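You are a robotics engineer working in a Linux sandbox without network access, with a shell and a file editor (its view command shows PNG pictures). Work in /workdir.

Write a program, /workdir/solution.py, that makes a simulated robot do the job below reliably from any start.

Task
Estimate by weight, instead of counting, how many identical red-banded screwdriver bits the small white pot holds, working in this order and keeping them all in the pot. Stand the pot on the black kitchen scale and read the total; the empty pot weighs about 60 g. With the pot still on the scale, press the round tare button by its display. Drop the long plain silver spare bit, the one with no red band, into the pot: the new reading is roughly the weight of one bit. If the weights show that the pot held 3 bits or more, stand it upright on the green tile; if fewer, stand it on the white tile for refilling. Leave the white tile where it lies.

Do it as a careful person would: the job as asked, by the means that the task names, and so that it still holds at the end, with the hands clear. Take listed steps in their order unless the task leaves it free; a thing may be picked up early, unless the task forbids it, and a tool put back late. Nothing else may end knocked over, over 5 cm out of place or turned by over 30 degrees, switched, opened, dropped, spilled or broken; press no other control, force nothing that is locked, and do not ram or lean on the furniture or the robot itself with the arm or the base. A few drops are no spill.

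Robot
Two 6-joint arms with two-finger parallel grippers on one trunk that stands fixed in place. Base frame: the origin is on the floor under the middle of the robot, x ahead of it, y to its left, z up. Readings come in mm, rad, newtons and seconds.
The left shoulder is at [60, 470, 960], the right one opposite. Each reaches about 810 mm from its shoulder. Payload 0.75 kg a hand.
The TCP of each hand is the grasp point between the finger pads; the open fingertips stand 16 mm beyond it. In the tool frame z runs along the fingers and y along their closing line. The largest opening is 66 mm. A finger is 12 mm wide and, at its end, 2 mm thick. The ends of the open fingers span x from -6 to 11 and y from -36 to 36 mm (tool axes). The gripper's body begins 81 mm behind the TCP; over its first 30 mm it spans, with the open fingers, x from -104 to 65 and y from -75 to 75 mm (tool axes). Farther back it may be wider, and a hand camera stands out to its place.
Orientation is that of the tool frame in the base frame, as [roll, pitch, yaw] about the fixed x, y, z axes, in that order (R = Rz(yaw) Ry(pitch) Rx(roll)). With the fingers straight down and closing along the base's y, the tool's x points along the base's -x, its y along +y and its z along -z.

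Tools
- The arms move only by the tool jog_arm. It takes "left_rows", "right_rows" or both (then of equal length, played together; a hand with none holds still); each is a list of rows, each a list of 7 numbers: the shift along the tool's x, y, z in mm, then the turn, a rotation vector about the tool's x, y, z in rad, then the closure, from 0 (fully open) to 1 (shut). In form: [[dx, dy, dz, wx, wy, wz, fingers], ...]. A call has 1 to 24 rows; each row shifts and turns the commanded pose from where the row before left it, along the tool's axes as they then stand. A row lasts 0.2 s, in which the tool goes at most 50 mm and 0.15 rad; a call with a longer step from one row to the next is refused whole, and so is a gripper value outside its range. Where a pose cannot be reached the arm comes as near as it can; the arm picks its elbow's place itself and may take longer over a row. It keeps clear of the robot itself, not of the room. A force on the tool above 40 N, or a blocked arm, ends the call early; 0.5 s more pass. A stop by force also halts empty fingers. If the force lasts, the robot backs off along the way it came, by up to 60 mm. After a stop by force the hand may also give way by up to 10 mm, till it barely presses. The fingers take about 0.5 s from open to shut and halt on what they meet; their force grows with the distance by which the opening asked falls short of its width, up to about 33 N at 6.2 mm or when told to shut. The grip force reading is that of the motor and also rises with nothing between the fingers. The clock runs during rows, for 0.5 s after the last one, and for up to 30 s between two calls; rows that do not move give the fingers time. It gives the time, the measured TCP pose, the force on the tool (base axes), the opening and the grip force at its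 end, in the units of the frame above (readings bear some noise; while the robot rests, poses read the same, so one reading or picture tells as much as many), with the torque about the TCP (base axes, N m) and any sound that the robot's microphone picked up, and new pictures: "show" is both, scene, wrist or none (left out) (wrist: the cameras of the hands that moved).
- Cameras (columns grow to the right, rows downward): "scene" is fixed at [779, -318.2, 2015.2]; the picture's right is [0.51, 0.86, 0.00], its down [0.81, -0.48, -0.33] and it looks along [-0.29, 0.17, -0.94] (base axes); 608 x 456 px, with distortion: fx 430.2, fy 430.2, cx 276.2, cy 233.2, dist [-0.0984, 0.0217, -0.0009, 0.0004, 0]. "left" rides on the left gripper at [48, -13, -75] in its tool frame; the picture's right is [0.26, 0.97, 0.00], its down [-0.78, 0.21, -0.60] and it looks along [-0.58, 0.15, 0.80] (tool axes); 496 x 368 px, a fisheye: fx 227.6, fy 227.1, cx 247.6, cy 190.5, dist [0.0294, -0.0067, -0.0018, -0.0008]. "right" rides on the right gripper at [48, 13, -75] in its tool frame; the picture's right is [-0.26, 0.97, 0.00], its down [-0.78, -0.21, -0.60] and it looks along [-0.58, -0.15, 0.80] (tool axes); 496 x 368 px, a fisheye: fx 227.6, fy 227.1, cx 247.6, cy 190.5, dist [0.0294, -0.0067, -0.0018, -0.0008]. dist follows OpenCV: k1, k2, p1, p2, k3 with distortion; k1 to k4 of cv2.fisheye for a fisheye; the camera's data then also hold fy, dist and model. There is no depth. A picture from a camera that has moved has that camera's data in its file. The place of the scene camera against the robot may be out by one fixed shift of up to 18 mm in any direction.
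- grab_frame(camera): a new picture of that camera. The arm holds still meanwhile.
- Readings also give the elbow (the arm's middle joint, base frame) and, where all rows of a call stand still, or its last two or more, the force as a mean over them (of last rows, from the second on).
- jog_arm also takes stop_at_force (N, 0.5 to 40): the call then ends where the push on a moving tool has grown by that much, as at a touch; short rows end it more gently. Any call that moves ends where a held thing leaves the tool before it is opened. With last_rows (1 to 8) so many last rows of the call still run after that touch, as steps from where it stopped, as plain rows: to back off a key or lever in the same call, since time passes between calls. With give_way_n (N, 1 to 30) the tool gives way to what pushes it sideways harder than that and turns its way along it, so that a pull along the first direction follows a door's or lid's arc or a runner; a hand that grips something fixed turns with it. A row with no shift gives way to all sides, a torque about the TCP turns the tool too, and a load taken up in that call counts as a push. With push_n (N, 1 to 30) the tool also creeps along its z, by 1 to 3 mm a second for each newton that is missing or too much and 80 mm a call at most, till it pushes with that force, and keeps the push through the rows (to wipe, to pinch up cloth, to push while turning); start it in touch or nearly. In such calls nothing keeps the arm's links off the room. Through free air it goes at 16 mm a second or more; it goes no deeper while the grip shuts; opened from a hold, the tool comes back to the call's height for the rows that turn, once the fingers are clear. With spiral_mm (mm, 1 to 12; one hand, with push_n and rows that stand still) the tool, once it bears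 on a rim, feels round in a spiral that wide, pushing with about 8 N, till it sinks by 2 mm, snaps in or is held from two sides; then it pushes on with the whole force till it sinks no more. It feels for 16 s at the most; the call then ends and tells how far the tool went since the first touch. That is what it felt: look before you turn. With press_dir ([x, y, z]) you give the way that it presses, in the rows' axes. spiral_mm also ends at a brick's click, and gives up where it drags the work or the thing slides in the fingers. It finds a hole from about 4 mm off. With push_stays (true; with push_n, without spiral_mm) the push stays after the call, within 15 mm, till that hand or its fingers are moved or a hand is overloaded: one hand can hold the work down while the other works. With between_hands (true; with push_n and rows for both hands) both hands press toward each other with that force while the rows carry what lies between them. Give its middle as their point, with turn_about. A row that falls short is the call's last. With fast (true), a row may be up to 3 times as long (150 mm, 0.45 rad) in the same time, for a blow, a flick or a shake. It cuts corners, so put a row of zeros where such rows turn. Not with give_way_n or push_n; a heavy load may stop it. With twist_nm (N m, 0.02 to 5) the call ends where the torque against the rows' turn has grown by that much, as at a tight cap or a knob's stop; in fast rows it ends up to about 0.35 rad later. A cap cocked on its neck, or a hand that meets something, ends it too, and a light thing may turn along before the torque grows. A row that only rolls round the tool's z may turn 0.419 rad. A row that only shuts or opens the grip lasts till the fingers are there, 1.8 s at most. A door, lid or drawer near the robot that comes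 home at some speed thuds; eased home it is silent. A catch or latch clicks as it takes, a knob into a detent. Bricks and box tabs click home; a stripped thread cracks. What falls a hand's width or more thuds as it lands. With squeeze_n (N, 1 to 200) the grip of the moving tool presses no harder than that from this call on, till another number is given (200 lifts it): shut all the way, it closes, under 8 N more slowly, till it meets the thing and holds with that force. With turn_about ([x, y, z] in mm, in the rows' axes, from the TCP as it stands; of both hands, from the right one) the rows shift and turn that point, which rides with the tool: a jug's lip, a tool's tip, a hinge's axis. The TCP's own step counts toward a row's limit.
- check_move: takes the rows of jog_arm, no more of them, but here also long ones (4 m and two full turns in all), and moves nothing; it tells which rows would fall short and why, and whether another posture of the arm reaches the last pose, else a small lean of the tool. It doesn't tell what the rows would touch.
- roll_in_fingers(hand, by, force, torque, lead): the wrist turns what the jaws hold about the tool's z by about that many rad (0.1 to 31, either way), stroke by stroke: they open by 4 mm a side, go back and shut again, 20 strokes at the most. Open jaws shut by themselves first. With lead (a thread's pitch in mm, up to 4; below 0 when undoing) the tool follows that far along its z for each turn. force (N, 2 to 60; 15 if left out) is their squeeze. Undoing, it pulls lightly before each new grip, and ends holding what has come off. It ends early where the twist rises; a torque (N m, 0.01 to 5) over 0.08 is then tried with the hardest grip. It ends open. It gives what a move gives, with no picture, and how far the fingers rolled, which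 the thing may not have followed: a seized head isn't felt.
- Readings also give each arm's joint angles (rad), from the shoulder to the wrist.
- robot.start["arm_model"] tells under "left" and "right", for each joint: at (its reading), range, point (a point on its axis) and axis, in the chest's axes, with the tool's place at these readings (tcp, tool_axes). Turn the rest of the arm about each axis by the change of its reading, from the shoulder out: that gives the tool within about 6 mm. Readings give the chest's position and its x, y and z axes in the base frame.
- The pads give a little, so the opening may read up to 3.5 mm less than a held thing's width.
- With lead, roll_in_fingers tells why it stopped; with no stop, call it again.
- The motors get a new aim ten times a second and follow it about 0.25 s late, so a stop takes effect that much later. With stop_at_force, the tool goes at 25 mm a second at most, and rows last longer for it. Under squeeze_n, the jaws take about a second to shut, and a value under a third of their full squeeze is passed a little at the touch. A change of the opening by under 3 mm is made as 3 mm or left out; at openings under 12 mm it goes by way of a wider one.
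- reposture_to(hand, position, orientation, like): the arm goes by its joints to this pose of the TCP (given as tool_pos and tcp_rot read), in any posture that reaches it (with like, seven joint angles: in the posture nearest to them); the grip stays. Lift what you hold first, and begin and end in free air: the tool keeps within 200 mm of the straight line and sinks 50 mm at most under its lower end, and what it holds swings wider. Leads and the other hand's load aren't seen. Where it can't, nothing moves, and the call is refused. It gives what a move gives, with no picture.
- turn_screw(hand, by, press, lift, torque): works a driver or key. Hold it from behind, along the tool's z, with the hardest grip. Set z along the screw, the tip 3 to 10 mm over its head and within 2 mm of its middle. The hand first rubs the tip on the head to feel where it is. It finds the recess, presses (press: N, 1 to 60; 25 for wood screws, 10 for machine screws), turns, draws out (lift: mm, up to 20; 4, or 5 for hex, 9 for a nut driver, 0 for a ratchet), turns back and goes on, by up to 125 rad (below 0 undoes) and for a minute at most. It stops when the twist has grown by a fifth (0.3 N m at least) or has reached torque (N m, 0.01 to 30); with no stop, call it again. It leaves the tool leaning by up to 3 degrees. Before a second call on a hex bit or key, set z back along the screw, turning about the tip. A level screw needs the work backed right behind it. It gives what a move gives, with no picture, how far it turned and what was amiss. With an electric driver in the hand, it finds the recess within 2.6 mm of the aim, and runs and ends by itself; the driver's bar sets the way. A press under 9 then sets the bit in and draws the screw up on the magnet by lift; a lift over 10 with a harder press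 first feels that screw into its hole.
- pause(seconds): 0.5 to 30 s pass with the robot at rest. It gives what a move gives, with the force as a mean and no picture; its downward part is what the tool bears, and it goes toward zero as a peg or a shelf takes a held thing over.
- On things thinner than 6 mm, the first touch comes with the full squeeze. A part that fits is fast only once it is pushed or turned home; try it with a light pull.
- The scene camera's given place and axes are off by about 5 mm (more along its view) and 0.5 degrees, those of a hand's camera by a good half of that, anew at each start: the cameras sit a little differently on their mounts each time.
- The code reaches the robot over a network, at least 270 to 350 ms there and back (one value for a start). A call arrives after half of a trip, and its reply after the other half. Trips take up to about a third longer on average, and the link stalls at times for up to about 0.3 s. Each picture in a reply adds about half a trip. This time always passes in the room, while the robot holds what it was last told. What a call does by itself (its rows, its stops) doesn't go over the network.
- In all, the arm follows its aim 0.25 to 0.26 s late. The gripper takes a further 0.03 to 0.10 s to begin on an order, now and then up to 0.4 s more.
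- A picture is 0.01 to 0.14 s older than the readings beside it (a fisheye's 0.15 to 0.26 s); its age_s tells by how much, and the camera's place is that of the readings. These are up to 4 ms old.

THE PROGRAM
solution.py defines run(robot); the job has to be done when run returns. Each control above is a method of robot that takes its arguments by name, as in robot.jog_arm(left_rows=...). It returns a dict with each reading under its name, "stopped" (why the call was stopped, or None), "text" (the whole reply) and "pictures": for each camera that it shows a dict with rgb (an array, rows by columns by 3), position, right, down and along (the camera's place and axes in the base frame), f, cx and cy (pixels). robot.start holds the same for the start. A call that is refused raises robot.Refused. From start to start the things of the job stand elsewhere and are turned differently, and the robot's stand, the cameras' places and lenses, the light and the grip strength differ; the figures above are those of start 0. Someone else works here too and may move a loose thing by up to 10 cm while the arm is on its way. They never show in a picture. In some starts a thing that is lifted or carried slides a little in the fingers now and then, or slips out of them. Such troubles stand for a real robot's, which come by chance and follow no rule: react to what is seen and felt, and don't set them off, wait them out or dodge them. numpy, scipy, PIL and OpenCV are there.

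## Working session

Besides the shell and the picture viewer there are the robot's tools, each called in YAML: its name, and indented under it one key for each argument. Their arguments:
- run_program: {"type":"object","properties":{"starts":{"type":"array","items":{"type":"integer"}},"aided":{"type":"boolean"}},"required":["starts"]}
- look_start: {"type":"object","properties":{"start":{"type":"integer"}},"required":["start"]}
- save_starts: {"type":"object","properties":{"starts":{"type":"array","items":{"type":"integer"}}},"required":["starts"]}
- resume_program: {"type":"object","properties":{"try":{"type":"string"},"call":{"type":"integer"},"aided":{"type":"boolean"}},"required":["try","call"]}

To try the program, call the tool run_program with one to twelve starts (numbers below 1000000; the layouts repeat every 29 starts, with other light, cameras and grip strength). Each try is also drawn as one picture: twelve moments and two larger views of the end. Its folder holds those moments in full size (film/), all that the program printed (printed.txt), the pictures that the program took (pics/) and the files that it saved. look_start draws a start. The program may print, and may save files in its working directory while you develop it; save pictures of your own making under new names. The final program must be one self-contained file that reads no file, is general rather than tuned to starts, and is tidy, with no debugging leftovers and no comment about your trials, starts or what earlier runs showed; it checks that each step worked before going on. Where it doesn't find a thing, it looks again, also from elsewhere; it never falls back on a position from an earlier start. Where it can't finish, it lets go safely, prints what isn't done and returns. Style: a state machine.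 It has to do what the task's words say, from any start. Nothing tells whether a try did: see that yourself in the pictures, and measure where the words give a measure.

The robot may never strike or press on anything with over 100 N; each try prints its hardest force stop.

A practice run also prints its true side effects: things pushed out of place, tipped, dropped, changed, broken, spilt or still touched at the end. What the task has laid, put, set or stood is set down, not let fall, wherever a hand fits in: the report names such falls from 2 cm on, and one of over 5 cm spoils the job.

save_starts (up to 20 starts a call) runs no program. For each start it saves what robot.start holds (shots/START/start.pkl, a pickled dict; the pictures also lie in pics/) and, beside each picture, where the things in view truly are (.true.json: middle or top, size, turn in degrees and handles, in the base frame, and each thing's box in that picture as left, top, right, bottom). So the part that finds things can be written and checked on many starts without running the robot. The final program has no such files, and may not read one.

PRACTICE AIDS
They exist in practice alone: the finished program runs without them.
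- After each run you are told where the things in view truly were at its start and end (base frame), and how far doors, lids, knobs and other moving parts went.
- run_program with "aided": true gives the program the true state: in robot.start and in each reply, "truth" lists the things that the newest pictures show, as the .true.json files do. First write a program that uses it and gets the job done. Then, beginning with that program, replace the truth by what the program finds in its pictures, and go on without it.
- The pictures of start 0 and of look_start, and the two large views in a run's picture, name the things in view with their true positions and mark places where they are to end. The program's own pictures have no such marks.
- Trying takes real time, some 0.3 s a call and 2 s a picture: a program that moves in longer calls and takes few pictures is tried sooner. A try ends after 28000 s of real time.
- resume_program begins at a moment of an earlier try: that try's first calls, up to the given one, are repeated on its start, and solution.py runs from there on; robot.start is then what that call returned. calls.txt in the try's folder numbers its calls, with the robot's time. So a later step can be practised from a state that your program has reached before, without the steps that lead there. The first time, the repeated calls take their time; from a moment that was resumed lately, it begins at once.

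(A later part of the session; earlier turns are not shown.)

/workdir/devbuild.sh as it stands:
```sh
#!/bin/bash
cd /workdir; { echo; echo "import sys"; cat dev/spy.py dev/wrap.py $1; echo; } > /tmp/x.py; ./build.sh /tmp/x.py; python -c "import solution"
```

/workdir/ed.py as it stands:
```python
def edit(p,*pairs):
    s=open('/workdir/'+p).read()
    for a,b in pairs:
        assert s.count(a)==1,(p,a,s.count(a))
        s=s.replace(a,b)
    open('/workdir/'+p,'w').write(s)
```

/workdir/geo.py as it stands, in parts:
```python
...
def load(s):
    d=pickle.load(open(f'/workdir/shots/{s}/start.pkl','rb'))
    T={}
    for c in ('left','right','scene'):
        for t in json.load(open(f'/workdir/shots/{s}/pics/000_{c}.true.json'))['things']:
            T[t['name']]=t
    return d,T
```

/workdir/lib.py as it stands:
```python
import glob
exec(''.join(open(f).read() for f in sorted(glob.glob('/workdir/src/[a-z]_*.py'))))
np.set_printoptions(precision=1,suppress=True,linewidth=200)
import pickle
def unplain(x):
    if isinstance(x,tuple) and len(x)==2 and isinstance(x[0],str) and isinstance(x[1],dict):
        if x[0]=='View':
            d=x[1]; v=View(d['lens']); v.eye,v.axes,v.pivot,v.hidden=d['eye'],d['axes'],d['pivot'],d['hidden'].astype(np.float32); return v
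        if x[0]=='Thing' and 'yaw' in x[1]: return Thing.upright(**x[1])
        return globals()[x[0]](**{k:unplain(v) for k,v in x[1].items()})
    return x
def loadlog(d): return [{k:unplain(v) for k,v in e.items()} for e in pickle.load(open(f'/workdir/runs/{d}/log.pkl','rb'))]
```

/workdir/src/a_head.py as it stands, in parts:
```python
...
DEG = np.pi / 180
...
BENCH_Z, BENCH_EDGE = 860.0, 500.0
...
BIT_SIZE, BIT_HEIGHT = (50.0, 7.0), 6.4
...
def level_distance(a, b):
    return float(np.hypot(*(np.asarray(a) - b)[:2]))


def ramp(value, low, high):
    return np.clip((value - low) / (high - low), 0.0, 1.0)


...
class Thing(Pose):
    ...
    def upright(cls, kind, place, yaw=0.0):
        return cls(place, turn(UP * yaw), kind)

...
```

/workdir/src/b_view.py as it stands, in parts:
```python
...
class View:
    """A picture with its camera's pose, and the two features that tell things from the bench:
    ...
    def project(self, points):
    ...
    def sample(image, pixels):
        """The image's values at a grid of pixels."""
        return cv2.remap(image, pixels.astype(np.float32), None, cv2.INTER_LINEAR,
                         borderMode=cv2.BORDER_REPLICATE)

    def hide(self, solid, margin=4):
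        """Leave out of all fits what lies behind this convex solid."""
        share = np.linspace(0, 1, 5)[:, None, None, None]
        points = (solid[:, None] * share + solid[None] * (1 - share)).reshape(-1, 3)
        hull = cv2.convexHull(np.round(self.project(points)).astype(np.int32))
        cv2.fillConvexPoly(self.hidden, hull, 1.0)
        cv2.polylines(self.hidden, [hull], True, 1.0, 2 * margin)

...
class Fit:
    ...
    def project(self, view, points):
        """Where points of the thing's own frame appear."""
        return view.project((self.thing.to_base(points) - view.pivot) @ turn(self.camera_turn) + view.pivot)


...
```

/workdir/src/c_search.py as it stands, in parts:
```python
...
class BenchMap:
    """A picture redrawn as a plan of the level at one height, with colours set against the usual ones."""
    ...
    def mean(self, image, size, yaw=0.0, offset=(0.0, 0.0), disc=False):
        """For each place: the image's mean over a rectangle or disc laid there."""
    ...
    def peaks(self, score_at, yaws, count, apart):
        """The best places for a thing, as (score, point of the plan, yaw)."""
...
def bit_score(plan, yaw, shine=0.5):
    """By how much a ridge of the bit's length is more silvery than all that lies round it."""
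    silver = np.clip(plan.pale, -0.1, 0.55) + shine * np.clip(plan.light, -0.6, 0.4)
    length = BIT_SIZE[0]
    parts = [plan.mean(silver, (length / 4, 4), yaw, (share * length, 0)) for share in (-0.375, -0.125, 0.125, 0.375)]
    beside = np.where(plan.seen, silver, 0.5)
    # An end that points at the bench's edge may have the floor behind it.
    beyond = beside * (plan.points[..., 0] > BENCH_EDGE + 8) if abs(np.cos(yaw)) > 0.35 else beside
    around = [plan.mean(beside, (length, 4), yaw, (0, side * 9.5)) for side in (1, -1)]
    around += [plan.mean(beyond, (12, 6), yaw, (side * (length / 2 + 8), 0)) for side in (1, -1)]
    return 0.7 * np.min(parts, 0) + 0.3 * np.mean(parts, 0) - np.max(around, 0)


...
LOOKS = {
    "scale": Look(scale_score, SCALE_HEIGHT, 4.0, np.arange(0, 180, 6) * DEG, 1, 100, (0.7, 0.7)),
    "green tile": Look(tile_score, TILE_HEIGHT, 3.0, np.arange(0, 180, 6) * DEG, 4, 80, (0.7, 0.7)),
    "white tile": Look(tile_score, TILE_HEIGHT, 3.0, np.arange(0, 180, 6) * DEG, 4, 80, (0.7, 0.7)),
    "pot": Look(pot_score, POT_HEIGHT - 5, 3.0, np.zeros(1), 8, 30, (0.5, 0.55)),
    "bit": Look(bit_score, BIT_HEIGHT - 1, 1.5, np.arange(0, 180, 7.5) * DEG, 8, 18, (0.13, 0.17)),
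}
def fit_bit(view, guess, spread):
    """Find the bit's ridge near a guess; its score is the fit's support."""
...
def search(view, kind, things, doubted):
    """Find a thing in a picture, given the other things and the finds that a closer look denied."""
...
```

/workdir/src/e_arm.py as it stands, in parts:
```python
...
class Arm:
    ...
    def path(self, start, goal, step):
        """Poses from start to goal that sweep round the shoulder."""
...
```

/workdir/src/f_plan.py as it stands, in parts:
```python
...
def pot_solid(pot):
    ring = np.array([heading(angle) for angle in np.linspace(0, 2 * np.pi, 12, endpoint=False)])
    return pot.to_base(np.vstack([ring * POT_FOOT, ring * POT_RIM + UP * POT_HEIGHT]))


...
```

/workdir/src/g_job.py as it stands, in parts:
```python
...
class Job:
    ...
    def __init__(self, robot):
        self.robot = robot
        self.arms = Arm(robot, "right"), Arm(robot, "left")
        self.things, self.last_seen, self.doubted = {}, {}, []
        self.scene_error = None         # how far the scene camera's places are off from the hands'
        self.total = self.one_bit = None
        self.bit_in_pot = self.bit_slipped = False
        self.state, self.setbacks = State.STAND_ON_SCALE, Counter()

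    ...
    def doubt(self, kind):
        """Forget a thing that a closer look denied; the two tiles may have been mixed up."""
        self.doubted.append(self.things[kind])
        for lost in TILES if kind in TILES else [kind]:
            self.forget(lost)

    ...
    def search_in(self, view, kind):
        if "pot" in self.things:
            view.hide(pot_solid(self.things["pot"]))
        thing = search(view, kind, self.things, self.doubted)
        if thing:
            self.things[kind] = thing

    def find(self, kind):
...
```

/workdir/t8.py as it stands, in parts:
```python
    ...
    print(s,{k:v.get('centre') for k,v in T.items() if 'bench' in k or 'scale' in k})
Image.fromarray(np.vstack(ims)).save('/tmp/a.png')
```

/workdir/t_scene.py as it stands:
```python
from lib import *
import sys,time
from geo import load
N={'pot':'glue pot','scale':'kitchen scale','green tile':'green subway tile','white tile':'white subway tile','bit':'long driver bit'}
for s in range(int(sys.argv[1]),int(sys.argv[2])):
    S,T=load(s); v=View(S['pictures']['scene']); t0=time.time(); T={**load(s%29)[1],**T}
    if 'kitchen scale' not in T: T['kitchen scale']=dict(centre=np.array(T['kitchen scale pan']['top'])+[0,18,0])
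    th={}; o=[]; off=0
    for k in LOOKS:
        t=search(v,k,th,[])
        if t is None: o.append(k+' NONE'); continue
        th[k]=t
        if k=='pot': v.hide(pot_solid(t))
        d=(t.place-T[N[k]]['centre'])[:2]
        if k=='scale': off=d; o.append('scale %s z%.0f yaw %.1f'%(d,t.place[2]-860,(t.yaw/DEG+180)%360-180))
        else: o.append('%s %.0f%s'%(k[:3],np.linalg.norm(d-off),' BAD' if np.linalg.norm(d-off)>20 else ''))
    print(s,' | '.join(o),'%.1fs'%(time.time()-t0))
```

```bash
cd /workdir && cat > t10.py <<'EOF'
from lib import *
import os,sys
out=[]
for d in sorted(os.listdir('runs')):
    if not os.path.exists(f'runs/{d}/log.pkl') or d<'011': continue
    try: L=loadlog(d)
    except Exception as e: print(d,'ERR',e); continue
    n=0
    for i,e in enumerate(L):
        if e['kind']=='bit': n+=1
    print(d,len(L),n,[ (i,e['tag'][:4],'H' if e['view'].from_hand else 'S') for i,e in enumerate(L) if e['kind']=='bit'][:14])
EOF
python t10.py; cat dev/h_rep.py; cat mock.py | head -150
```

```text
011_start0 64 28 [(1, 'sear', 'S'), (25, 'grip', 'H'), (26, 'grip', 'H'), (27, 'grip', 'H'), (30, 'sear', 'S'), (31, 'grip', 'H'), (32, 'grip', 'H'), (33, 'grip', 'H'), (36, 'sear', 'S'), (37, 'grip', 'H'), (38, 'grip', 'H'), (39, 'grip', 'H'), (42, 'sear', 'S'), (43, 'grip', 'H')]
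011_start1 35 4 [(1, 'sear', 'S'), (19, 'grip', 'H'), (20, 'grip', 'H'), (21, 'grip', 'H')]
011_start2 41 4 [(1, 'sear', 'S'), (16, 'grip', 'H'), (18, 'grip', 'H'), (19, 'grip', 'H')]
012_start0 56 26 [(1, 'sear', 'S'), (25, 'grip', 'H'), (26, 'grip', 'H'), (27, 'grip', 'H'), (28, 'sear', 'S'), (29, 'grip', 'H'), (30, 'grip', 'H'), (31, 'grip', 'H'), (34, 'sear', 'S'), (35, 'grip', 'H'), (36, 'grip', 'H'), (37, 'grip', 'H'), (40, 'sear', 'S'), (41, 'grip', 'H')]
012_start10 38 4 [(1, 'sear', 'S'), (17, 'grip', 'H'), (19, 'grip', 'H'), (20, 'grip', 'H')]
012_start24 43 4 [(1, 'sear', 'S'), (18, 'grip', 'H'), (19, 'grip', 'H'), (20, 'grip', 'H')]
012_start3 36 8 [(1, 'sear', 'S'), (17, 'grip', 'H'), (18, 'grip', 'H'), (19, 'grip', 'H'), (20, 'sear', 'S'), (21, 'grip', 'H'), (22, 'grip', 'H'), (23, 'grip', 'H')]
012_start7 21 4 [(1, 'sear', 'S'), (17, 'grip', 'H'), (18, 'grip', 'H'), (19, 'grip', 'H')]
012_start8 51 4 [(1, 'sear', 'S'), (18, 'grip', 'H'), (20, 'grip', 'H'), (21, 'grip', 'H')]
013_start0 65 31 [(1, 'sear', 'S'), (25, 'grip', 'H'), (26, 'grip', 'H'), (27, 'grip', 'H'), (28, 'sear', 'S'), (29, 'grip', 'H'), (30, 'grip', 'H'), (31, 'grip', 'H'), (32, 'grip', 'H'), (33, 'grip', 'H'), (34, 'grip', 'H'), (37, 'sear', 'S'), (38, 'grip', 'H'), (39, 'grip', 'H')]
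013_start15 44 4 [(1, 'sear', 'S'), (19, 'grip', 'H'), (20, 'grip', 'H'), (21, 'grip', 'H')]
013_start22 43 4 [(1, 'sear', 'S'), (16, 'grip', 'H'), (17, 'grip', 'H'), (18, 'grip', 'H')]
013_start23 41 4 [(1, 'sear', 'S'), (16, 'grip', 'H'), (17, 'grip', 'H'), (18, 'grip', 'H')]
013_start7 60 23 [(1, 'sear', 'S'), (18, 'grip', 'H'), (19, 'grip', 'H'), (20, 'grip', 'H'), (21, 'grip', 'H'), (22, 'grip', 'H'), (23, 'grip', 'H'), (26, 'sear', 'S'), (27, 'grip', 'H'), (28, 'grip', 'H'), (29, 'grip', 'H'), (32, 'sear', 'S'), (33, 'grip', 'H'), (34, 'grip', 'H')]
013_start8 41 8 [(1, 'sear', 'S'), (18, 'grip', 'H'), (20, 'grip', 'H'), (21, 'grip', 'H'), (22, 'sear', 'S'), (23, 'grip', 'H'), (25, 'grip', 'H'), (26, 'grip', 'H')]
017_start0 65 11 [(1, 'sear', 'S'), (25, 'grip', 'H'), (26, 'grip', 'H'), (27, 'grip', 'H'), (28, 'sear', 'S'), (29, 'grip', 'H'), (30, 'grip', 'H'), (31, 'grip', 'H'), (32, 'grip', 'H'), (34, 'grip', 'H'), (35, 'grip', 'H')]
017_start11 42 4 [(1, 'sear', 'S'), (16, 'grip', 'H'), (17, 'grip', 'H'), (18, 'grip', 'H')]
017_start15 47 4 [(1, 'sear', 'S'), (19, 'grip', 'H'), (20, 'grip', 'H'), (21, 'grip', 'H')]
017_start6 48 4 [(1, 'sear', 'S'), (21, 'grip', 'H'), (22, 'grip', 'H'), (23, 'grip', 'H')]
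017_start7 43 11 [(1, 'sear', 'S'), (18, 'grip', 'H'), (19, 'grip', 'H'), (20, 'grip', 'H'), (21, 'sear', 'S'), (22, 'grip', 'H'), (23, 'grip', 'H'), (24, 'grip', 'H'), (25, 'grip', 'H'), (27, 'grip', 'H'), (28, 'grip', 'H')]
017_start9 46 8 [(1, 'sear', 'S'), (18, 'grip', 'H'), (19, 'grip', 'H'), (20, 'grip', 'H'), (21, 'sear', 'S'), (22, 'grip', 'H'), (23, 'grip', 'H'), (24, 'grip', 'H')]
018_start7 21 4 [(1, 'sear', 'S'), (18, 'grip', 'H'), (19, 'grip', 'H'), (20, 'grip', 'H')]
022_start12 57 4 [(1, 'sear', 'S'), (19, 'grip', 'H'), (21, 'grip', 'H'), (22, 'grip', 'H')]
022_start13 45 4 [(1, 'sear', 'S'), (18, 'grip', 'H'), (19, 'grip', 'H'), (20, 'grip', 'H')]
022_start14 46 4 [(1, 'sear', 'S'), (19, 'grip', 'H'), (20, 'grip', 'H'), (21, 'grip', 'H')]
022_start16 43 4 [(1, 'sear', 'S'), (17, 'grip', 'H'), (18, 'grip', 'H'), (19, 'grip', 'H')]
022_start6 59 12 [(1, 'sear', 'S'), (19, 'grip', 'H'), (20, 'grip', 'H'), (21, 'grip', 'H'), (22, 'sear', 'S'), (23, 'grip', 'H'), (25, 'grip', 'H'), (26, 'grip', 'H'), (30, 'sear', 'S'), (31, 'grip', 'H'), (33, 'grip', 'H'), (34, 'grip', 'H')]
022_start9 42 4 [(1, 'sear', 'S'), (18, 'grip', 'H'), (19, 'grip', 'H'), (20, 'grip', 'H')]
024_start13 22 20 [(1, 'sear', 'S'), (3, 'loca', 'H'), (4, 'loca', 'H'), (5, 'loca', 'H'), (6, 'loca', 'H'), (7, 'loca', 'H'), (8, 'loca', 'H'), (9, 'loca', 'H'), (10, 'loca', 'H'), (11, 'loca', 'H'), (12, 'loca', 'H'), (13, 'loca', 'H'), (14, 'loca', 'H'), (15, 'loca', 'H')]
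024_start14 30 28 [(1, 'sear', 'S'), (3, 'loca', 'H'), (4, 'loca', 'H'), (5, 'loca', 'H'), (6, 'loca', 'H'), (7, 'loca', 'H'), (8, 'loca', 'H'), (9, 'loca', 'H'), (10, 'loca', 'H'), (11, 'loca', 'H'), (12, 'loca', 'H'), (13, 'loca', 'H'), (14, 'loca', 'H'), (15, 'loca', 'H')]
024_start18 22 20 [(1, 'sear', 'S'), (3, 'loca', 'H'), (4, 'loca', 'H'), (5, 'loca', 'H'), (6, 'loca', 'H'), (7, 'loca', 'H'), (8, 'loca', 'H'), (9, 'loca', 'H'), (10, 'loca', 'H'), (11, 'loca', 'H'), (12, 'loca', 'H'), (13, 'loca', 'H'), (14, 'loca', 'H'), (15, 'loca', 'H')]
024_start19 22 20 [(1, 'sear', 'S'), (3, 'loca', 'H'), (4, 'loca', 'H'), (5, 'loca', 'H'), (6, 'loca', 'H'), (7, 'loca', 'H'), (8, 'loca', 'H'), (9, 'loca', 'H'), (10, 'loca', 'H'), (11, 'loca', 'H'), (12, 'loca', 'H'), (13, 'loca', 'H'), (14, 'loca', 'H'), (15, 'loca', 'H')]
024_start20 72 69 [(1, 'sear', 'S'), (3, 'loca', 'H'), (4, 'loca', 'H'), (5, 'loca', 'H'), (6, 'loca', 'H'), (7, 'loca', 'H'), (8, 'loca', 'H'), (9, 'loca', 'H'), (10, 'loca', 'H'), (11, 'loca', 'H'), (12, 'loca', 'H'), (13, 'loca', 'H'), (14, 'loca', 'H'), (15, 'loca', 'H')]
024_start21 24 22 [(1, 'sear', 'S'), (3, 'loca', 'H'), (4, 'loca', 'H'), (5, 'sear', 'S'), (6, 'loca', 'H'), (7, 'loca', 'H'), (8, 'loca', 'H'), (9, 'loca', 'H'), (10, 'loca', 'H'), (11, 'loca', 'H'), (12, 'loca', 'H'), (13, 'loca', 'H'), (14, 'loca', 'H'), (15, 'loca', 'H')]
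024_start6 22 20 [(1, 'sear', 'S'), (3, 'loca', 'H'), (4, 'loca', 'H'), (5, 'loca', 'H'), (6, 'loca', 'H'), (7, 'loca', 'H'), (8, 'loca', 'H'), (9, 'loca', 'H'), (10, 'loca', 'H'), (11, 'loca', 'H'), (12, 'loca', 'H'), (13, 'loca', 'H'), (14, 'loca', 'H'), (15, 'loca', 'H')]
024_start7 22 20 [(1, 'sear', 'S'), (3, 'loca', 'H'), (4, 'loca', 'H'), (5, 'loca', 'H'), (6, 'loca', 'H'), (7, 'loca', 'H'), (8, 'loca', 'H'), (9, 'loca', 'H'), (10, 'loca', 'H'), (11, 'loca', 'H'), (12, 'loca', 'H'), (13, 'loca', 'H'), (14, 'loca', 'H'), (15, 'loca', 'H')]
def HOOK(robot):
    def go(j):
        rng=np.random.default_rng(1); res=[]
        arm=j.nearest_arm(j.find('bit').place); j.find('scale'); j.take_over(arm)
        j.look_at(arm,j.things['bit'].place,90.0)
        def locate():
            try: j.refit(arm,'bit',ROUGH)
            except Setback:
                j.find('bit'); j.look_at(arm,j.things['bit'].place,90.0); j.refit(arm,'bit',ROUGH)
        locate()
        for n in range(18):
            v=n%3
            try:
                _,grip=best_bit_grip([arm],j.things)
                grip.axes=grip.axes@turn([rng.normal()*2.5*DEG,0,0])
                arm.opening=FULL_OPENING
                arm.move(grip.pose(j.things['bit']).back(35)); locate()
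                pose=grip.pose(j.things['bit']); pose=pose.shifted(pose.axes[:,1]*[1,1,0]*rng.normal()*1.5)
                b0=np.array(TR[N['bit']]['centre'])
                arm.set_opening(grip.opening); arm.reach(pose.shifted(10*UP),(2.,2.,6.)); arm.lower_to_touch(pose)
                if v<2: arm.opening=grip.release; arm.press(0.0); arm.press(6.0)
                arm.set_opening(0.0,[200,12,12][v]); w=arm.width; at=arm.pose
                ok=2<w<11 or abs(w-50)<6
                arm.move(at.shifted(10*UP)); w2=arm.width
                if w2>2:
                    arm.lower_to_touch(at); arm.press(-2.0)
                arm.set_opening(grip.release); arm.move(arm.pose.back(30)); arm.look()
                res.append((v,w,w2,int(np.linalg.norm(np.array(TR[N['bit']]['centre'])-b0))))
            except Setback as e: res.append((v,str(e)[:40])); j.draw_back(); j.find('bit'); j.look_at(arm,j.things['bit'].place,90.0); locate()
        for v in range(3): builtins.print(v,[r[1:] for r in res if r[0]==v])
    def run_(j):
        try: go(j)
        except Setback as e: print(e)
        j.draw_back()
    Job.run=run_
"""Kinematic mock: perception = truth + per-arm offset; checks planning and clearances."""
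from lib import *
from geo import load
import sys,builtins,time
NAMES={'pot':'glue pot','scale':'kitchen scale','green tile':'green subway tile','white tile':'white subway tile','bit':'long driver bit'}
class Refused(Exception): pass
class World:
    def __init__(w,seed,lay=None,white=False,shuffle=0):
        rng=w.rng=np.random.default_rng(seed); lay=seed%29 if lay is None else lay
        S,T=load(lay); t={x['name']:x for x in T} if isinstance(T,list) else T
        w.start=S; w.Refused=Refused; w.th={}
        for k,n in NAMES.items():
            if n in t: w.th[k]=Thing.upright(k,np.r_[t[n]['centre'][:2],860.],(t[n]['yaw']-180*(k=='scale'))*DEG)
        if 'scale' not in w.th: w.th['scale']=Thing.upright('scale',np.array({10:[654,-80,860.],22:[620,-120,860.],23:[620,-142,860.]}[lay]))
        for k in ('bit','pot','green tile','white tile'):
            if rng.random()<shuffle: w.shove(k)
        w.err={n:np.r_[rng.normal(size=2).clip(-2,2)*6,0] for n in('left','right')}
        w.held=None; w.tare=0; w.inpot=False; w.total=71 if white else 126; w.gap={}; w.log=[]; w.minslack=999; w.maxtilt=0; w.carries=0; w.grips=0
    def shove(w,k):
        for _ in range(200):
            o=w.th[k]; n=Thing.upright(k,o.place+heading(w.rng.uniform(0,7))*w.rng.uniform(30,100),o.yaw)
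            pts=n.to_base(rectangle(FOOTPRINTS[k][0],np.zeros(3),10,FOOTPRINTS[k][1]*.99)[0])
            if pts[:,0].min()>500 and pts[:,0].max()<790 and all(t.distance(pts).min()>4 for j,t in w.th.items() if j!=k): w.th[k]=n; return
    def grams(w):
        on=w.th['scale'].distance(w.th['pot'].place)<-20
        return on*(w.total+11*w.inpot)
def install(w):
    import lib; G=vars(lib)
    Arm.fit_camera_mount=lambda s,p:None
    def settle(s,pose):
        s.joints=s.inverse(pose,s.joints); s.read=s.pose=s.aim=pose
        if (s.joints<s.limits[:,0]).any() or (s.joints>s.limits[:,1]).any(): w.log.append('LIMIT')
        true=pose.shifted(-w.err[s.name]); w.minslack=min(w.minslack,s.slack(pose)); w.maxtilt=max(w.maxtilt,pose.slant/DEG)
        if w.held and w.held[0] is s:
            _,k,rel=w.held; w.th[k]=Thing(true.to_base(rel.place),true.axes@rel.axes,k)
        fr=[f for f in (sys._getframe(i).f_code.co_name for i in range(2,7)) if hasattr(Job,f)]+['?']
        pts=true.to_base(hand_points(round(min(max(s.opening,0),66))))
        hb=w.held and w.held[1]=='bit'
        if hb: pts=np.vstack([pts,w.th['bit'].to_base([[x,0,3] for x in(-25,-12,0,12,25)])])
        if not(w.held and w.held[1]=='pot') and fr[0] not in('set_pot_down',) and not (fr[0]=='grip_pot' and s.opening==0): note('pot',fr[0],wall_gap(w.th['pot'],pts))
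        for k in TOPS:
            if fr[0] in('press_button',) or (k!='scale' and fr[0] in('grip_bit','lay_bit')): continue
            note(k,fr[0],np.hypot(np.maximum(w.th[k].distance(pts),0),np.maximum(pts[:,2]-860-TOPS[k],0)).min())
        if s.opening==0 and s.width>0 and not w.held:
            tip=true.to_base(FINGERTIP); s.width=0
            for k,ok in(('pot',wall_gap(w.th['pot'],tip[None])<6),('bit',not w.inpot and np.linalg.norm(w.th['bit'].place-tip)<22)):
                if ok and fr[0]!='press_button':
                    w.held=(s,k,Pose(true.to_own(w.th[k].place),true.axes.T@w.th[k].axes)); s.width=4.5; w.carries+=k=='pot'; w.grips+=k=='bit'; break
        elif s.opening>0:
            s.width=s.opening
            if w.held and w.held[0] is s:
                k=w.held[1]; w.held=None; t=w.th[k]
                if k=='bit' and w.th['pot'].distance(t.place)<-10: w.inpot=True
                z=860+max([0]+[h for j,h in TOPS.items() if w.th[j].distance(t.place)<0])
                w.th[k]=Thing.upright(k,np.r_[t.place[:2],z],t.yaw)
    def note(k,fr,g):
        if g<w.gap.get((k,fr),999): w.gap[k,fr]=g
    def play(s,cs,**k):
        for c in cs: settle(s,c)
    Arm.play=play
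    Arm.LAG=Arm.LAG*0
    def set_aim(s,p,posture): s.joints=s.inverse(p,np.array(posture)[s.JOINTS]); s.read=s.pose=s.aim=p
    Arm.set_aim=set_aim
    def ltt(s,goal,beyond=20):
        s.follow(s.joint_path([goal],GENTLE))
        if sys._getframe(1).f_code.co_name=='press_button': w.tare=w.grams()
        return True
    Arm.lower_to_touch=ltt; Arm.press=lambda s,g:play(s,[s.aim])
    class V:
        from_hand=True
        def __init__(v,e): v.e=e
    Arm.look=lambda s:V(w.err[s.name])
    def sv(s):
        for a in s.arms: a.park()
        return V(w.err['right']+np.r_[w.rng.normal(size=2)*3,0])
    Job.scene_view=sv
    def si(s,v,k): s.things[k]=Thing(w.th[k].place+v.e,w.th[k].axes,k)
    Job.search_in=si
    Job.fit_near=lambda s,v,k,sp:Fit(Thing(w.th[k].place+v.e,w.th[k].axes,k),np.zeros(3),1.0,1.0)
    G['greenness']=lambda v,f:float(f.thing.kind=='green tile')
    G['read_display']=lambda v,f:w.grams()-w.tare
    G['print']=lambda *a:w.log.append(' '.join(map(str,a)))
if __name__=='__main__':
    a,b,sh=int(sys.argv[1]),int(sys.argv[2]),float(sys.argv[3]); white=len(sys.argv)>4; GAP={}; st=Counter()
    for seed in range(a,b):
        w=World(seed,shuffle=sh,white=white); install(w); j=Job(w); j.scene_error=np.zeros(3); j.run()
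        bad=[l for l in w.log if 'Setback' in l or 'Not' in l or 'LIMIT' in l]
        st['carries',w.carries]+=1; st['grips',w.grips]+=1; st['ok',w.log[-1]=='Done.']+=1; st['slack',int(w.minslack//10*10)]+=1
        low={k:round(g,1) for k,g in w.gap.items() if g<2.5}
        if bad or low: builtins.print(seed,seed%29,dict(Counter(l.replace('Setback while trying to ','')[:110] for l in bad)),low,'slack %.0f'%w.minslack,*([{k:t.place[:2] for k,t in w.th.items()}] if bad else []))
        for k,g in w.gap.items(): GAP[k]=min(GAP.get(k,999),g)
    builtins.print(sorted(st.items())); builtins.print({k:round(g) for k,g in GAP.items() if g<15})
```

```bash
cd /workdir && cat > t10.py <<'EOF'
from lib import *
import os,sys
out=[]
for d in sorted(os.listdir('runs')):
    if not os.path.exists(f'runs/{d}/log.pkl') or d<'011': continue
    L=loadlog(d); n=0
    for i,e in enumerate(L):
        if e['kind']=='bit' and e['true'] is not None:
            if d[:3]=='024' and d not in('024_start20','024_start14') and i>8: continue
            e['id']=(d,i); v=e['view']
            out.append(e)
print(len(out))
sel=[dict(id=e['id'],tag=e['tag'],true=(e['true'].place,e['true'].yaw),guess=(e['guess'].place,e['guess'].yaw) if 'guess' in e else None,spread=e.get('spread'),lens=e['view'].lens,eye=e['view'].eye,axes=e['view'].axes,hidden=e['view'].hidden>0) for e in out]
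pickle.dump(sel,open('/tmp/bits.pkl','wb'))
EOF
python t10.py; ls -la /tmp/bits.pkl
cat > t11.py <<'EOF'
from lib import *
import sys
D=pickle.load(open('/tmp/bits.pkl','rb'))
def mk(e):
    v=View(e['lens']); v.eye=v.pivot=e['eye']; v.axes=e['axes']; v.hidden=e['hidden'].astype(np.float32); return v
if __name__=='__main__':
    for n,e in enumerate(D):
        if e['guess'] is None: continue
        g=Thing.upright('bit',*e['guess']); f=fit_bit(mk(e),g,e['spread'])
        err=level_distance(f.thing.place,e['true'][0]); ge=level_distance(g.place,e['true'][0])
        dy=((f.thing.yaw-e['true'][1])/DEG+90)%180-90
        if (ge<30 and (f.support<.3 or err>14)) or (ge>=30 and f.support>.12): print(n,e['id'],'guess err %.0f  err %.0f yaw %.0f sup %.2f seen %.2f dist %.0f'%(ge,err,dy,f.support,f.in_sight,np.linalg.norm(e['eye']-g.place)),e['true'][0],f.thing.place)
EOF
time python t11.py
```

```text
377
-rw-r--r-- 1 agent agent 304377782 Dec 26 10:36 /tmp/bits.pkl
94 ('013_start0', 32) guess err 9  err 14 yaw 1 sup 0.42 seen 0.99 dist 162 [554. -54. 858.] [555.2 -39.8 860. ]
95 ('013_start0', 33) guess err 14  err 18 yaw -1 sup 0.49 seen 1.00 dist 163 [554. -54. 858.] [553.8 -36.  860. ]
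96 ('013_start0', 34) guess err 18  err 18 yaw 1 sup 0.45 seen 0.95 dist 125 [554. -54. 858.] [551.8 -36.5 860. ]
99 ('013_start0', 39) guess err 9  err 19 yaw 1 sup 0.44 seen 1.00 dist 165 [554. -57. 858.] [554.8 -37.8 860. ]
100 ('013_start0', 40) guess err 19  err 22 yaw 3 sup 0.41 seen 0.94 dist 126 [554. -57. 858.] [549.8 -35.2 860. ]
103 ('013_start0', 45) guess err 6  err 19 yaw 0 sup 0.46 seen 1.00 dist 167 [556. -59. 858.] [555.5 -40.  860. ]
104 ('013_start0', 46) guess err 19  err 22 yaw 2 sup 0.43 seen 0.98 dist 127 [556. -59. 858.] [552.8 -37.5 860. ]
107 ('013_start0', 51) guess err 3  err 20 yaw 1 sup 0.46 seen 1.00 dist 160 [559. -61. 858.] [557.8 -41.5 860. ]
108 ('013_start0', 52) guess err 20  err 23 yaw -1 sup 0.40 seen 0.94 dist 126 [559. -61. 858.] [554.2 -38.2 860. ]
111 ('013_start0', 57) guess err 9  err 20 yaw 2 sup 0.41 seen 1.00 dist 166 [559. -62. 858.] [559.2 -42.2 860. ]
112 ('013_start0', 58) guess err 20  err 22 yaw -0 sup 0.40 seen 0.95 dist 126 [559. -62. 858.] [555.8 -39.8 860. ]
115 ('013_start0', 63) guess err 5  err 20 yaw 2 sup 0.47 seen 1.00 dist 165 [558. -67. 858.] [558.5 -47.5 860. ]
116 ('013_start0', 64) guess err 20  err 22 yaw 2 sup 0.35 seen 0.95 dist 125 [558. -67. 858.] [555.8 -45.  860. ]
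169 ('017_start0', 34) guess err 13  err 16 yaw 1 sup 0.50 seen 1.00 dist 164 [549. -38. 859.] [550.8 -21.8 860. ]
170 ('017_start0', 35) guess err 16  err 17 yaw 1 sup 0.53 seen 0.94 dist 124 [549. -38. 859.] [548.  -20.8 860. ]
259 ('024_start14', 16) guess err 10  err 30 yaw -14 sup 0.08 seen 0.71 dist 130 [ 561. -265.  858.] [ 531.9 -259.9  860. ]
275 ('024_start18', 4) guess err 2  err 16 yaw 4 sup 0.26 seen 0.87 dist 137 [ 507. -321.  859.] [ 491.2 -323.6  860. ]
277 ('024_start18', 6) guess err 0  err 21 yaw -0 sup 0.23 seen 0.86 dist 135 [ 508. -321.  859.] [ 490.5 -332.6  860. ]
278 ('024_start18', 7) guess err 21  err 1 yaw -0 sup 0.29 seen 0.86 dist 137 [ 508. -321.  859.] [ 507.  -321.4  860. ]
302 ('024_start20', 17) guess err 8  err 9 yaw 10 sup 0.10 seen 0.67 dist 132 [ 588. -328.  858.] [ 585.9 -336.4  860. ]
308 ('024_start20', 23) guess err 194  err 186 yaw -52 sup 0.23 seen 1.00 dist 168 [ 588. -328.  858.] [ 662.8 -157.7  878. ]
309 ('024_start20', 24) guess err 186  err 185 yaw -50 sup 0.21 seen 1.00 dist 167 [ 588. -328.  858.] [ 659.8 -157.7  878. ]
316 ('024_start20', 31) guess err 194  err 188 yaw -50 sup 0.22 seen 1.00 dist 168 [ 588. -328.  858.] [ 666.6 -157.1  878. ]
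332 ('024_start20', 48) guess err 194  err 186 yaw -54 sup 0.24 seen 1.00 dist 168 [ 588. -328.  858.] [ 665.8 -158.7  878. ]
339 ('024_start20', 55) guess err 195  err 185 yaw -52 sup 0.23 seen 1.00 dist 168 [ 588. -328.  858.] [ 663.5 -158.6  878. ]
355 ('024_start20', 71) guess err 195  err 185 yaw -54 sup 0.24 seen 1.00 dist 168 [ 588. -328.  858.] [ 662.8 -158.5  878. ]
real	3m11.435s
user	3m0.735s
sys	0m2.052s
```

```bash
cd /workdir && cat > t12.py <<'EOF'
from t11 import *
from PIL import Image,ImageDraw
ims=[]
for n in map(int,sys.argv[1:]):
    e=D[n]; v=mk(e); c=e['guess'][0] if e['guess'] is not None else e['true'][0]
    plan=BenchMap(v,c[2]+5.4,.5,*(c[:2,None]+[-60,60]))
    rgb=v.sample(v.rgb,v.project(plan.points))*(.6+.4*plan.seen[...,None])
    sil=np.clip(plan.pale,-.1,.55)+.5*np.clip(plan.light,-.6,.4)
    g=lambda a:np.repeat(np.clip(a,0,255)[...,None],3,2)
    im=Image.fromarray(np.vstack([rgb,g(100+plan.pale*200),g(128+plan.light*150)]).astype(np.uint8)); ImageDraw.Draw(im).text((3,3),str(n),fill=(255,255,0))
    ims.append(np.array(im))
Image.fromarray(np.hstack(ims)).save('/tmp/a.png')
EOF
python t12.py 259 275 277 302 308 94 20
```

```text
(no output)
```

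View /tmp/a.png

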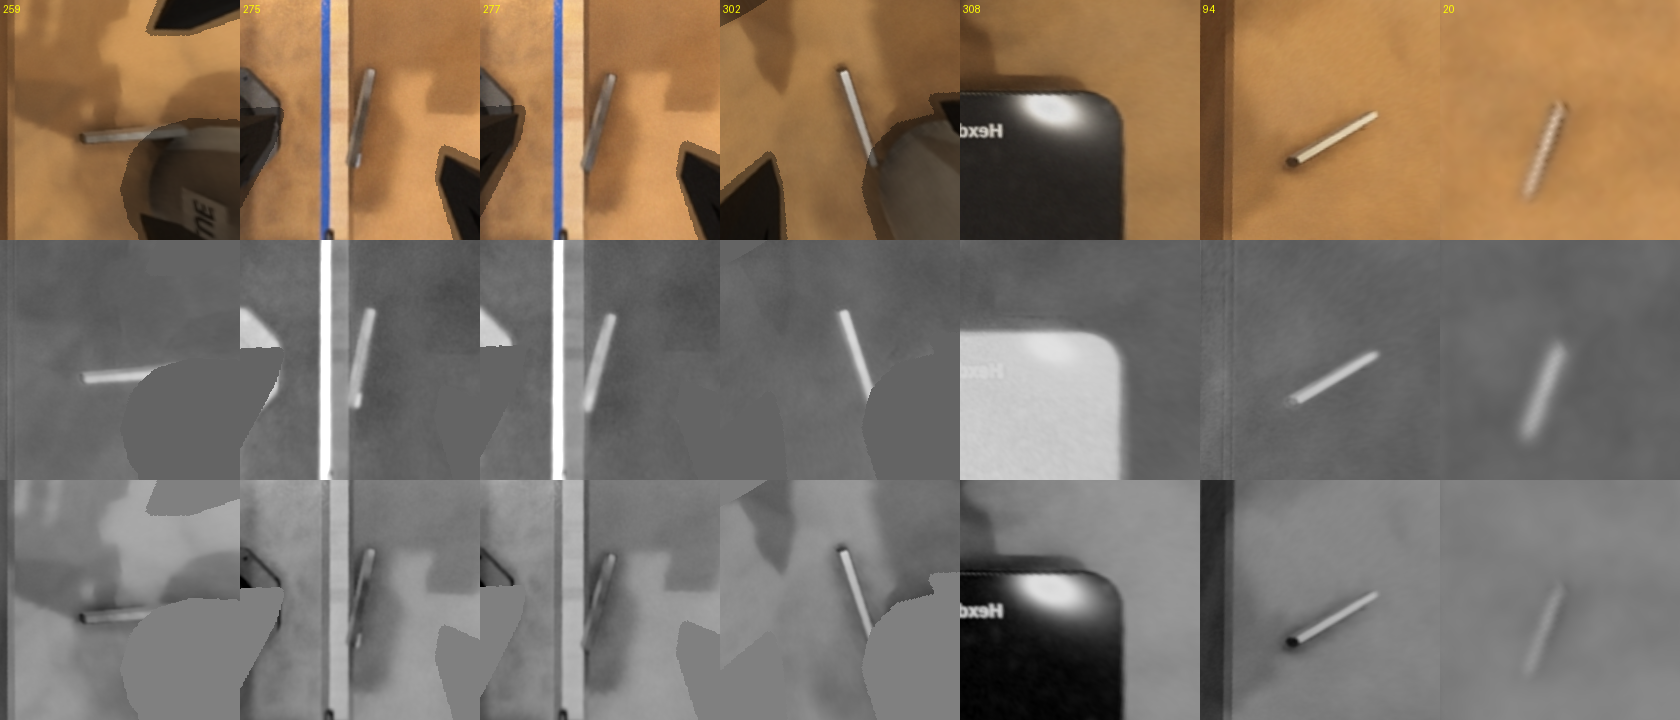

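```bash
cd /workdir && cat > t13.py <<'EOF'
from t11 import *
for n,pts in((275,[(491,-323),(507,-321),(498,-321)]),(94,[(555.2,-39.8)]),(308,[(662,-157),(640,-130)])):
    e=D[n]; v=mk(e); c=e['guess'][0]
    plan=BenchMap(v,c[2]+5.4,.75,*(c[:2,None]+[-67,67]))
    for p in pts:
        m=np.linalg.norm(plan.points[...,:2]-p,axis=-1)<2
        print(n,p,'pale %.2f light %.2f red %.2f'%(plan.pale[m].max(),plan.light[m].mean(),plan.red[m].mean()), 'abs pale %.2f'%v.sample(v.pale,v.project(plan.points))[m].max())
EOF
python t13.py
```

```text
275 (491, -323) pale 1.15 light 0.17 red -0.16 abs pale 0.49
275 (507, -321) pale 0.39 light -0.40 red -0.13 abs pale -0.27
275 (498, -321) pale 0.20 light 0.24 red -0.06 abs pale -0.46
94 (555.2, -39.8) pale 0.49 light 0.27 red -0.19 abs pale -0.23
308 (662, -157) pale 0.63 light 0.62 red -0.24 abs pale -0.00
308 (640, -130) pale 0.50 light -0.79 red -0.18 abs pale -0.13
```

```bash
cd /workdir && python - <<'EOF'
from ed import edit
edit('src/c_search.py',
('''    length = BIT_SIZE[0]
    parts = [plan.mean(silver, (length / 4, 4), yaw, (share * length, 0)) for share in (-0.375, -0.125, 0.125, 0.375)]
    beside = np.where(plan.seen, silver, 0.5)
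    # An end that points at the bench's edge may have the floor behind it.
    beyond = beside * (plan.points[..., 0] > BENCH_EDGE + 8) if abs(np.cos(yaw)) > 0.35 else beside
''','''    ridge, length = silver - ramp(plan.pale, 0.8, 1.0), BIT_SIZE[0]         # what is paler still is blue
    parts = [plan.mean(ridge, (length / 4, 4), yaw, (share * length, 0)) for share in (-0.375, -0.125, 0.125, 0.375)]
    beside = np.where(plan.seen, silver, 0.5)
    # An end that points at the bench's edge may have the floor behind it.
    beyond = silver * (plan.points[..., 0] > BENCH_EDGE + 8) if abs(np.cos(yaw)) > 0.35 else silver
'''))
edit('src/g_job.py',
('''        self.things, self.last_seen, self.doubted = {}, {}, []
''','''        self.things, self.last_seen = {}, {}
        self.finds, self.doubted = {}, []       # each thing as a search found it; finds that were denied
'''),
('''        self.doubted.append(self.things[kind])
''','''        self.doubted.append(self.finds[kind])
'''),
('''        if thing:
            self.things[kind] = thing
''','''        if thing:
            self.things[kind] = self.finds[kind] = thing
'''))
EOF
sed -i 's/def si(s,v,k): s.things\[k\]=/def si(s,v,k): s.things[k]=s.finds[k]=/' mock.py
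cat > t11.py <<'EOF'
from lib import *
import sys
D=pickle.load(open('/tmp/bits.pkl','rb'))
def mk(e):
    v=View(e['lens']); v.eye=v.pivot=e['eye']; v.axes=e['axes']; v.hidden=e['hidden'].astype(np.float32); return v
if __name__=='__main__':
    S=[]
    for n,e in enumerate(D):
        if e['guess'] is None or (n%3 and n<250): continue
        g=Thing.upright('bit',*e['guess']); f=fit_bit(mk(e),g,e['spread'])
        err=level_distance(f.thing.place,e['true'][0]); ge=level_distance(g.place,e['true'][0])
        dy=((f.thing.yaw-e['true'][1])/DEG+90)%180-90
        if ge<30: S.append(f.support)
        if (ge<30 and (f.support<.33 or err>24)) or (ge>=30 and f.support>.1): print(n,e['id'],'guess err %.0f  err %.0f yaw %.0f sup %.2f seen %.2f dist %.0f'%(ge,err,dy,f.support,f.in_sight,np.linalg.norm(e['eye']-g.place)),e['true'][0],f.thing.place)
    print(np.percentile(S,[0,2,5,10,50,90])*100)
EOF
python t11.py
```

```text
259 ('024_start14', 16) guess err 10  err 30 yaw -14 sup 0.08 seen 0.71 dist 130 [ 561. -265.  858.] [ 531.9 -259.9  860. ]
275 ('024_start18', 4) guess err 2  err 1 yaw -0 sup 0.18 seen 0.87 dist 137 [ 507. -321.  859.] [ 506.2 -322.1  860. ]
277 ('024_start18', 6) guess err 0  err 2 yaw -2 sup 0.22 seen 0.86 dist 135 [ 508. -321.  859.] [ 507.  -319.9  860. ]
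278 ('024_start18', 7) guess err 21  err 1 yaw -0 sup 0.29 seen 0.86 dist 137 [ 508. -321.  859.] [ 507.  -321.4  860. ]
279 ('024_start18', 8) guess err 5  err 1 yaw -0 sup 0.32 seen 0.87 dist 137 [ 512. -320.  859.] [ 510.7 -319.9  860. ]
308 ('024_start20', 23) guess err 194  err 186 yaw -52 sup 0.23 seen 1.00 dist 168 [ 588. -328.  858.] [ 662.8 -157.7  878. ]
309 ('024_start20', 24) guess err 186  err 185 yaw -50 sup 0.21 seen 1.00 dist 167 [ 588. -328.  858.] [ 659.8 -157.7  878. ]
316 ('024_start20', 31) guess err 194  err 188 yaw -50 sup 0.22 seen 1.00 dist 168 [ 588. -328.  858.] [ 666.6 -157.1  878. ]
332 ('024_start20', 48) guess err 194  err 186 yaw -54 sup 0.24 seen 1.00 dist 168 [ 588. -328.  858.] [ 665.8 -158.7  878. ]
339 ('024_start20', 55) guess err 195  err 185 yaw -52 sup 0.23 seen 1.00 dist 168 [ 588. -328.  858.] [ 663.5 -158.6  878. ]
355 ('024_start20', 71) guess err 195  err 185 yaw -54 sup 0.24 seen 1.00 dist 168 [ 588. -328.  858.] [ 662.8 -158.5  878. ]
[ 7.7 24.  35.5 37.1 44.8 58.1]
```

```bash
cd /workdir && python - <<'EOF'
from ed import edit
edit('src/c_search.py',
('''    beside = np.where(plan.seen, silver, 0.5)
    # An end that points at the bench's edge may have the floor behind it.
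    beyond = silver * (plan.points[..., 0] > BENCH_EDGE + 8) if abs(np.cos(yaw)) > 0.35 else silver
''','''    # The side or end that faces the bench's edge may have the floor behind it.
    on_bench = plan.points[..., 0] > BENCH_EDGE + 8
    beside = np.where(plan.seen, silver, 0.5)
    beside, beyond = (beside, silver * on_bench) if abs(np.cos(yaw)) > 0.35 else (beside * on_bench, silver)
'''))
EOF
(python t11.py > /tmp/o1 &) ; python t_scene.py 0 40 | grep -E "BAD|NONE"; cat /tmp/o1
```

```text
17 scale [-1.8  4.6] z1 yaw 0.1 | gre 3 | whi 4 | pot 4 | bit 23 BAD 7.8s
30 scale [-13.4   2.6] z0 yaw 0.2 | gre 611 BAD | whi 610 BAD | pot 2 | bit 2 5.4s
33 scale [-1.   1.5] z-1 yaw 0.6 | gre 3 | whi 4 | pot 3 | bit 373 BAD 10.0s
37 scale [12.  -8.5] z-1 yaw 0.8 | gre 5 | whi 8 | pot 5 | bit NONE 7.4s
259 ('024_start14', 16) guess err 10  err 30 yaw -14 sup 0.08 seen 0.71 dist 130 [ 561. -265.  858.] [ 531.9 -259.9  860. ]
275 ('024_start18', 4) guess err 2  err 4 yaw -6 sup 0.33 seen 0.87 dist 137 [ 507. -321.  859.] [ 505.5 -317.6  860. ]
277 ('024_start18', 6) guess err 0  err 2 yaw -6 sup 0.28 seen 0.86 dist 135 [ 508. -321.  859.] [ 507.  -319.9  860. ]
308 ('024_start20', 23) guess err 194  err 186 yaw -52 sup 0.23 seen 1.00 dist 168 [ 588. -328.  858.] [ 662.8 -157.7  878. ]
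309 ('024_start20', 24) guess err 186  err 185 yaw -50 sup 0.21 seen 1.00 dist 167 [ 588. -328.  858.] [ 659.8 -157.7  878. ]
316 ('024_start20', 31) guess err 194  err 188 yaw -50 sup 0.22 seen 1.00 dist 168 [ 588. -328.  858.] [ 666.6 -157.1  878. ]
332 ('024_start20', 48) guess err 194  err 186 yaw -54 sup 0.24 seen 1.00 dist 168 [ 588. -328.  858.] [ 665.8 -158.7  878. ]
339 ('024_start20', 55) guess err 195  err 185 yaw -52 sup 0.23 seen 1.00 dist 168 [ 588. -328.  858.] [ 663.5 -158.6  878. ]
355 ('024_start20', 71) guess err 195  err 185 yaw -54 sup 0.24 seen 1.00 dist 168 [ 588. -328.  858.] [ 662.8 -158.5  878. ]
[ 7.7 32.9 35.8 37.7 44.8 58.1]
```

```bash
cd /workdir && cat > t14.py <<'EOF'
from lib import *
import sys
from geo import load
from PIL import Image
N={'pot':'glue pot','scale':'kitchen scale','green tile':'green subway tile','white tile':'white subway tile','bit':'long driver bit'}
ims=[]
for s in map(int,sys.argv[1:]):
    S,T=load(s); v=View(S['pictures']['scene']); T={**load(s%29)[1],**T}; th={}
    for k in list(LOOKS)[:4]: th[k]=search(v,k,th,[])
    v.hide(pot_solid(th['pot']))
    look=LOOKS['bit']; plan=BenchMap(v,BENCH_Z+look.level,look.step); c=np.array(T[N['bit']]['centre'],float)
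    print(s,c,T[N['bit']]['yaw'],[(round(float(a),2),p[:2].round().tolist(),int(y/DEG)) for a,p,y in plan.peaks(look.score,look.yaws,4,look.apart)])
    plan=BenchMap(v,c[2]+3,.5,*(c[:2,None]+[-80,80])); ims.append(v.sample(v.rgb,v.project(plan.points))*(.6+.4*plan.seen[...,None]))
Image.fromarray(np.hstack(ims).astype(np.uint8)).save('/tmp/a.png')
EOF
python t14.py 17 33 37 18
```

```text
17 [ 523. -419.  863.] 137.0 [(0.32, [500.0, -422.0], 75), (0.3, [500.0, -738.0], 105), (0.28, [522.0, -415.0], 135), (0.26, [497.0, -216.0], 75)]
33 [ 562. -340.  863.] -17.0 [(0.3, [496.0, -706.0], 90), (0.27, [623.0, -145.0], 0), (0.26, [562.0, -337.0], 165), (0.24, [482.0, -679.0], 75)]
37 [ 512. -308.  863.] 121.0 [(0.42, [476.0, -733.0], 105), (0.29, [476.0, -331.0], 75), (0.28, [498.0, -346.0], 105), (0.27, [478.0, -426.0], 75)]
18 [ 507. -321.  863.] -78.0 [(0.42, [506.0, -313.0], 105), (0.31, [624.0, -127.0], 0), (0.22, [826.0, -18.0], 82), (0.21, [479.0, 264.0], 105)]
```

View /tmp/a.png

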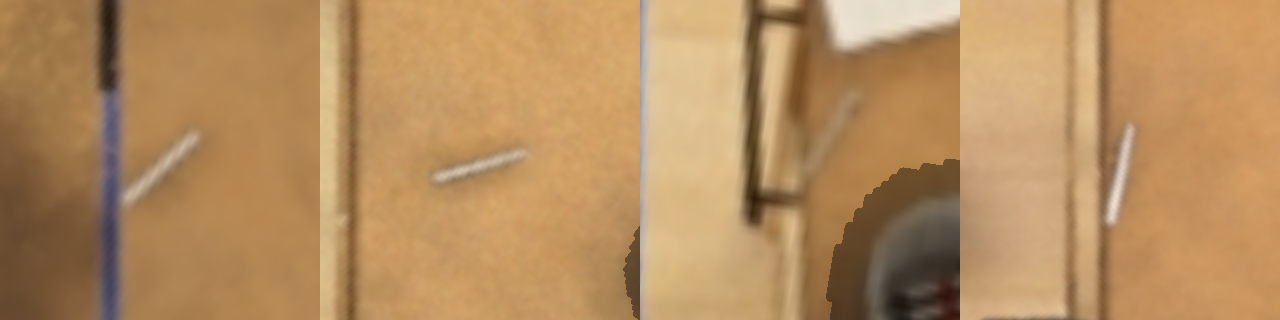

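```bash
cd /workdir && python - <<'EOF'
from ed import edit
edit('src/c_search.py',
('''    # The side or end that faces the bench's edge may have the floor behind it.
    on_bench = plan.points[..., 0] > BENCH_EDGE + 8
    beside = np.where(plan.seen, silver, 0.5)
    beside, beyond = (beside, silver * on_bench) if abs(np.cos(yaw)) > 0.35 else (beside * on_bench, silver)
''','''    beside = np.where(plan.seen, silver, 0.5)
    # An end that points at the bench's edge may have the floor behind it.
    beyond = silver * (plan.points[..., 0] > BENCH_EDGE + 8) if abs(np.cos(yaw)) > 0.35 else silver
'''),('(0.13, 0.17)','(0.13, 0.15)'))
EOF
(python t_scene.py 0 20 | grep -E "BAD|NONE" > /tmp/o1 &) ; python t_scene.py 20 40 | grep -E "BAD|NONE"; sleep 15; cat /tmp/o1
```

```text
30 scale [-13.4   2.6] z0 yaw 0.2 | gre 611 BAD | whi 610 BAD | pot 2 | bit 2 9.6s
37 scale [12.  -8.5] z-1 yaw 0.8 | gre 5 | whi 8 | pot 5 | bit 38 BAD 8.8s
```

```bash
cd /workdir && (python mock.py 0 29 0.3 white > /tmp/o1 2>&1 &) ; python mock.py 0 29 0; sleep 20; cat /tmp/o1; ./devbuild.sh
```

```text
1 1 {} {('pot', 'grip_pot'): np.float64(-0.3), ('pot', 'carry_pot'): np.float64(2.3)} slack 31
9 9 {} {('pot', 'grip_pot'): np.float64(1.6)} slack 29
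12 12 {} {('pot', 'grip_pot'): np.float64(1.6)} slack 27
15 15 {} {('pot', 'grip_pot'): np.float64(1.7)} slack 31
[(('carries', 2), 3), (('carries', 3), 26), (('grips', 1), 27), (('grips', 2), 2), (('ok', True), 29), (('slack', 10), 1), (('slack', 20), 9), (('slack', 30), 19)]
{('pot', 'grip_pot'): 0, ('scale', 'grip_pot'): 10, ('pot', 'carry_pot'): 2, ('pot', 'read_scale'): 14, ('pot', 'drop_bit'): 9}
[(('carries', 2), 26), (('carries', 3), 2), (('carries', 4), 1), (('grips', 1), 27), (('grips', 2), 2), (('ok', True), 29), (('slack', 10), 2), (('slack', 20), 9), (('slack', 30), 18)]
{('pot', 'grip_pot'): 5, ('scale', 'grip_pot'): 8, ('pot', 'carry_pot'): 8, ('pot', 'read_scale'): 14, ('scale', 'grip_bit'): 9, ('pot', 'drop_bit'): 10}
```

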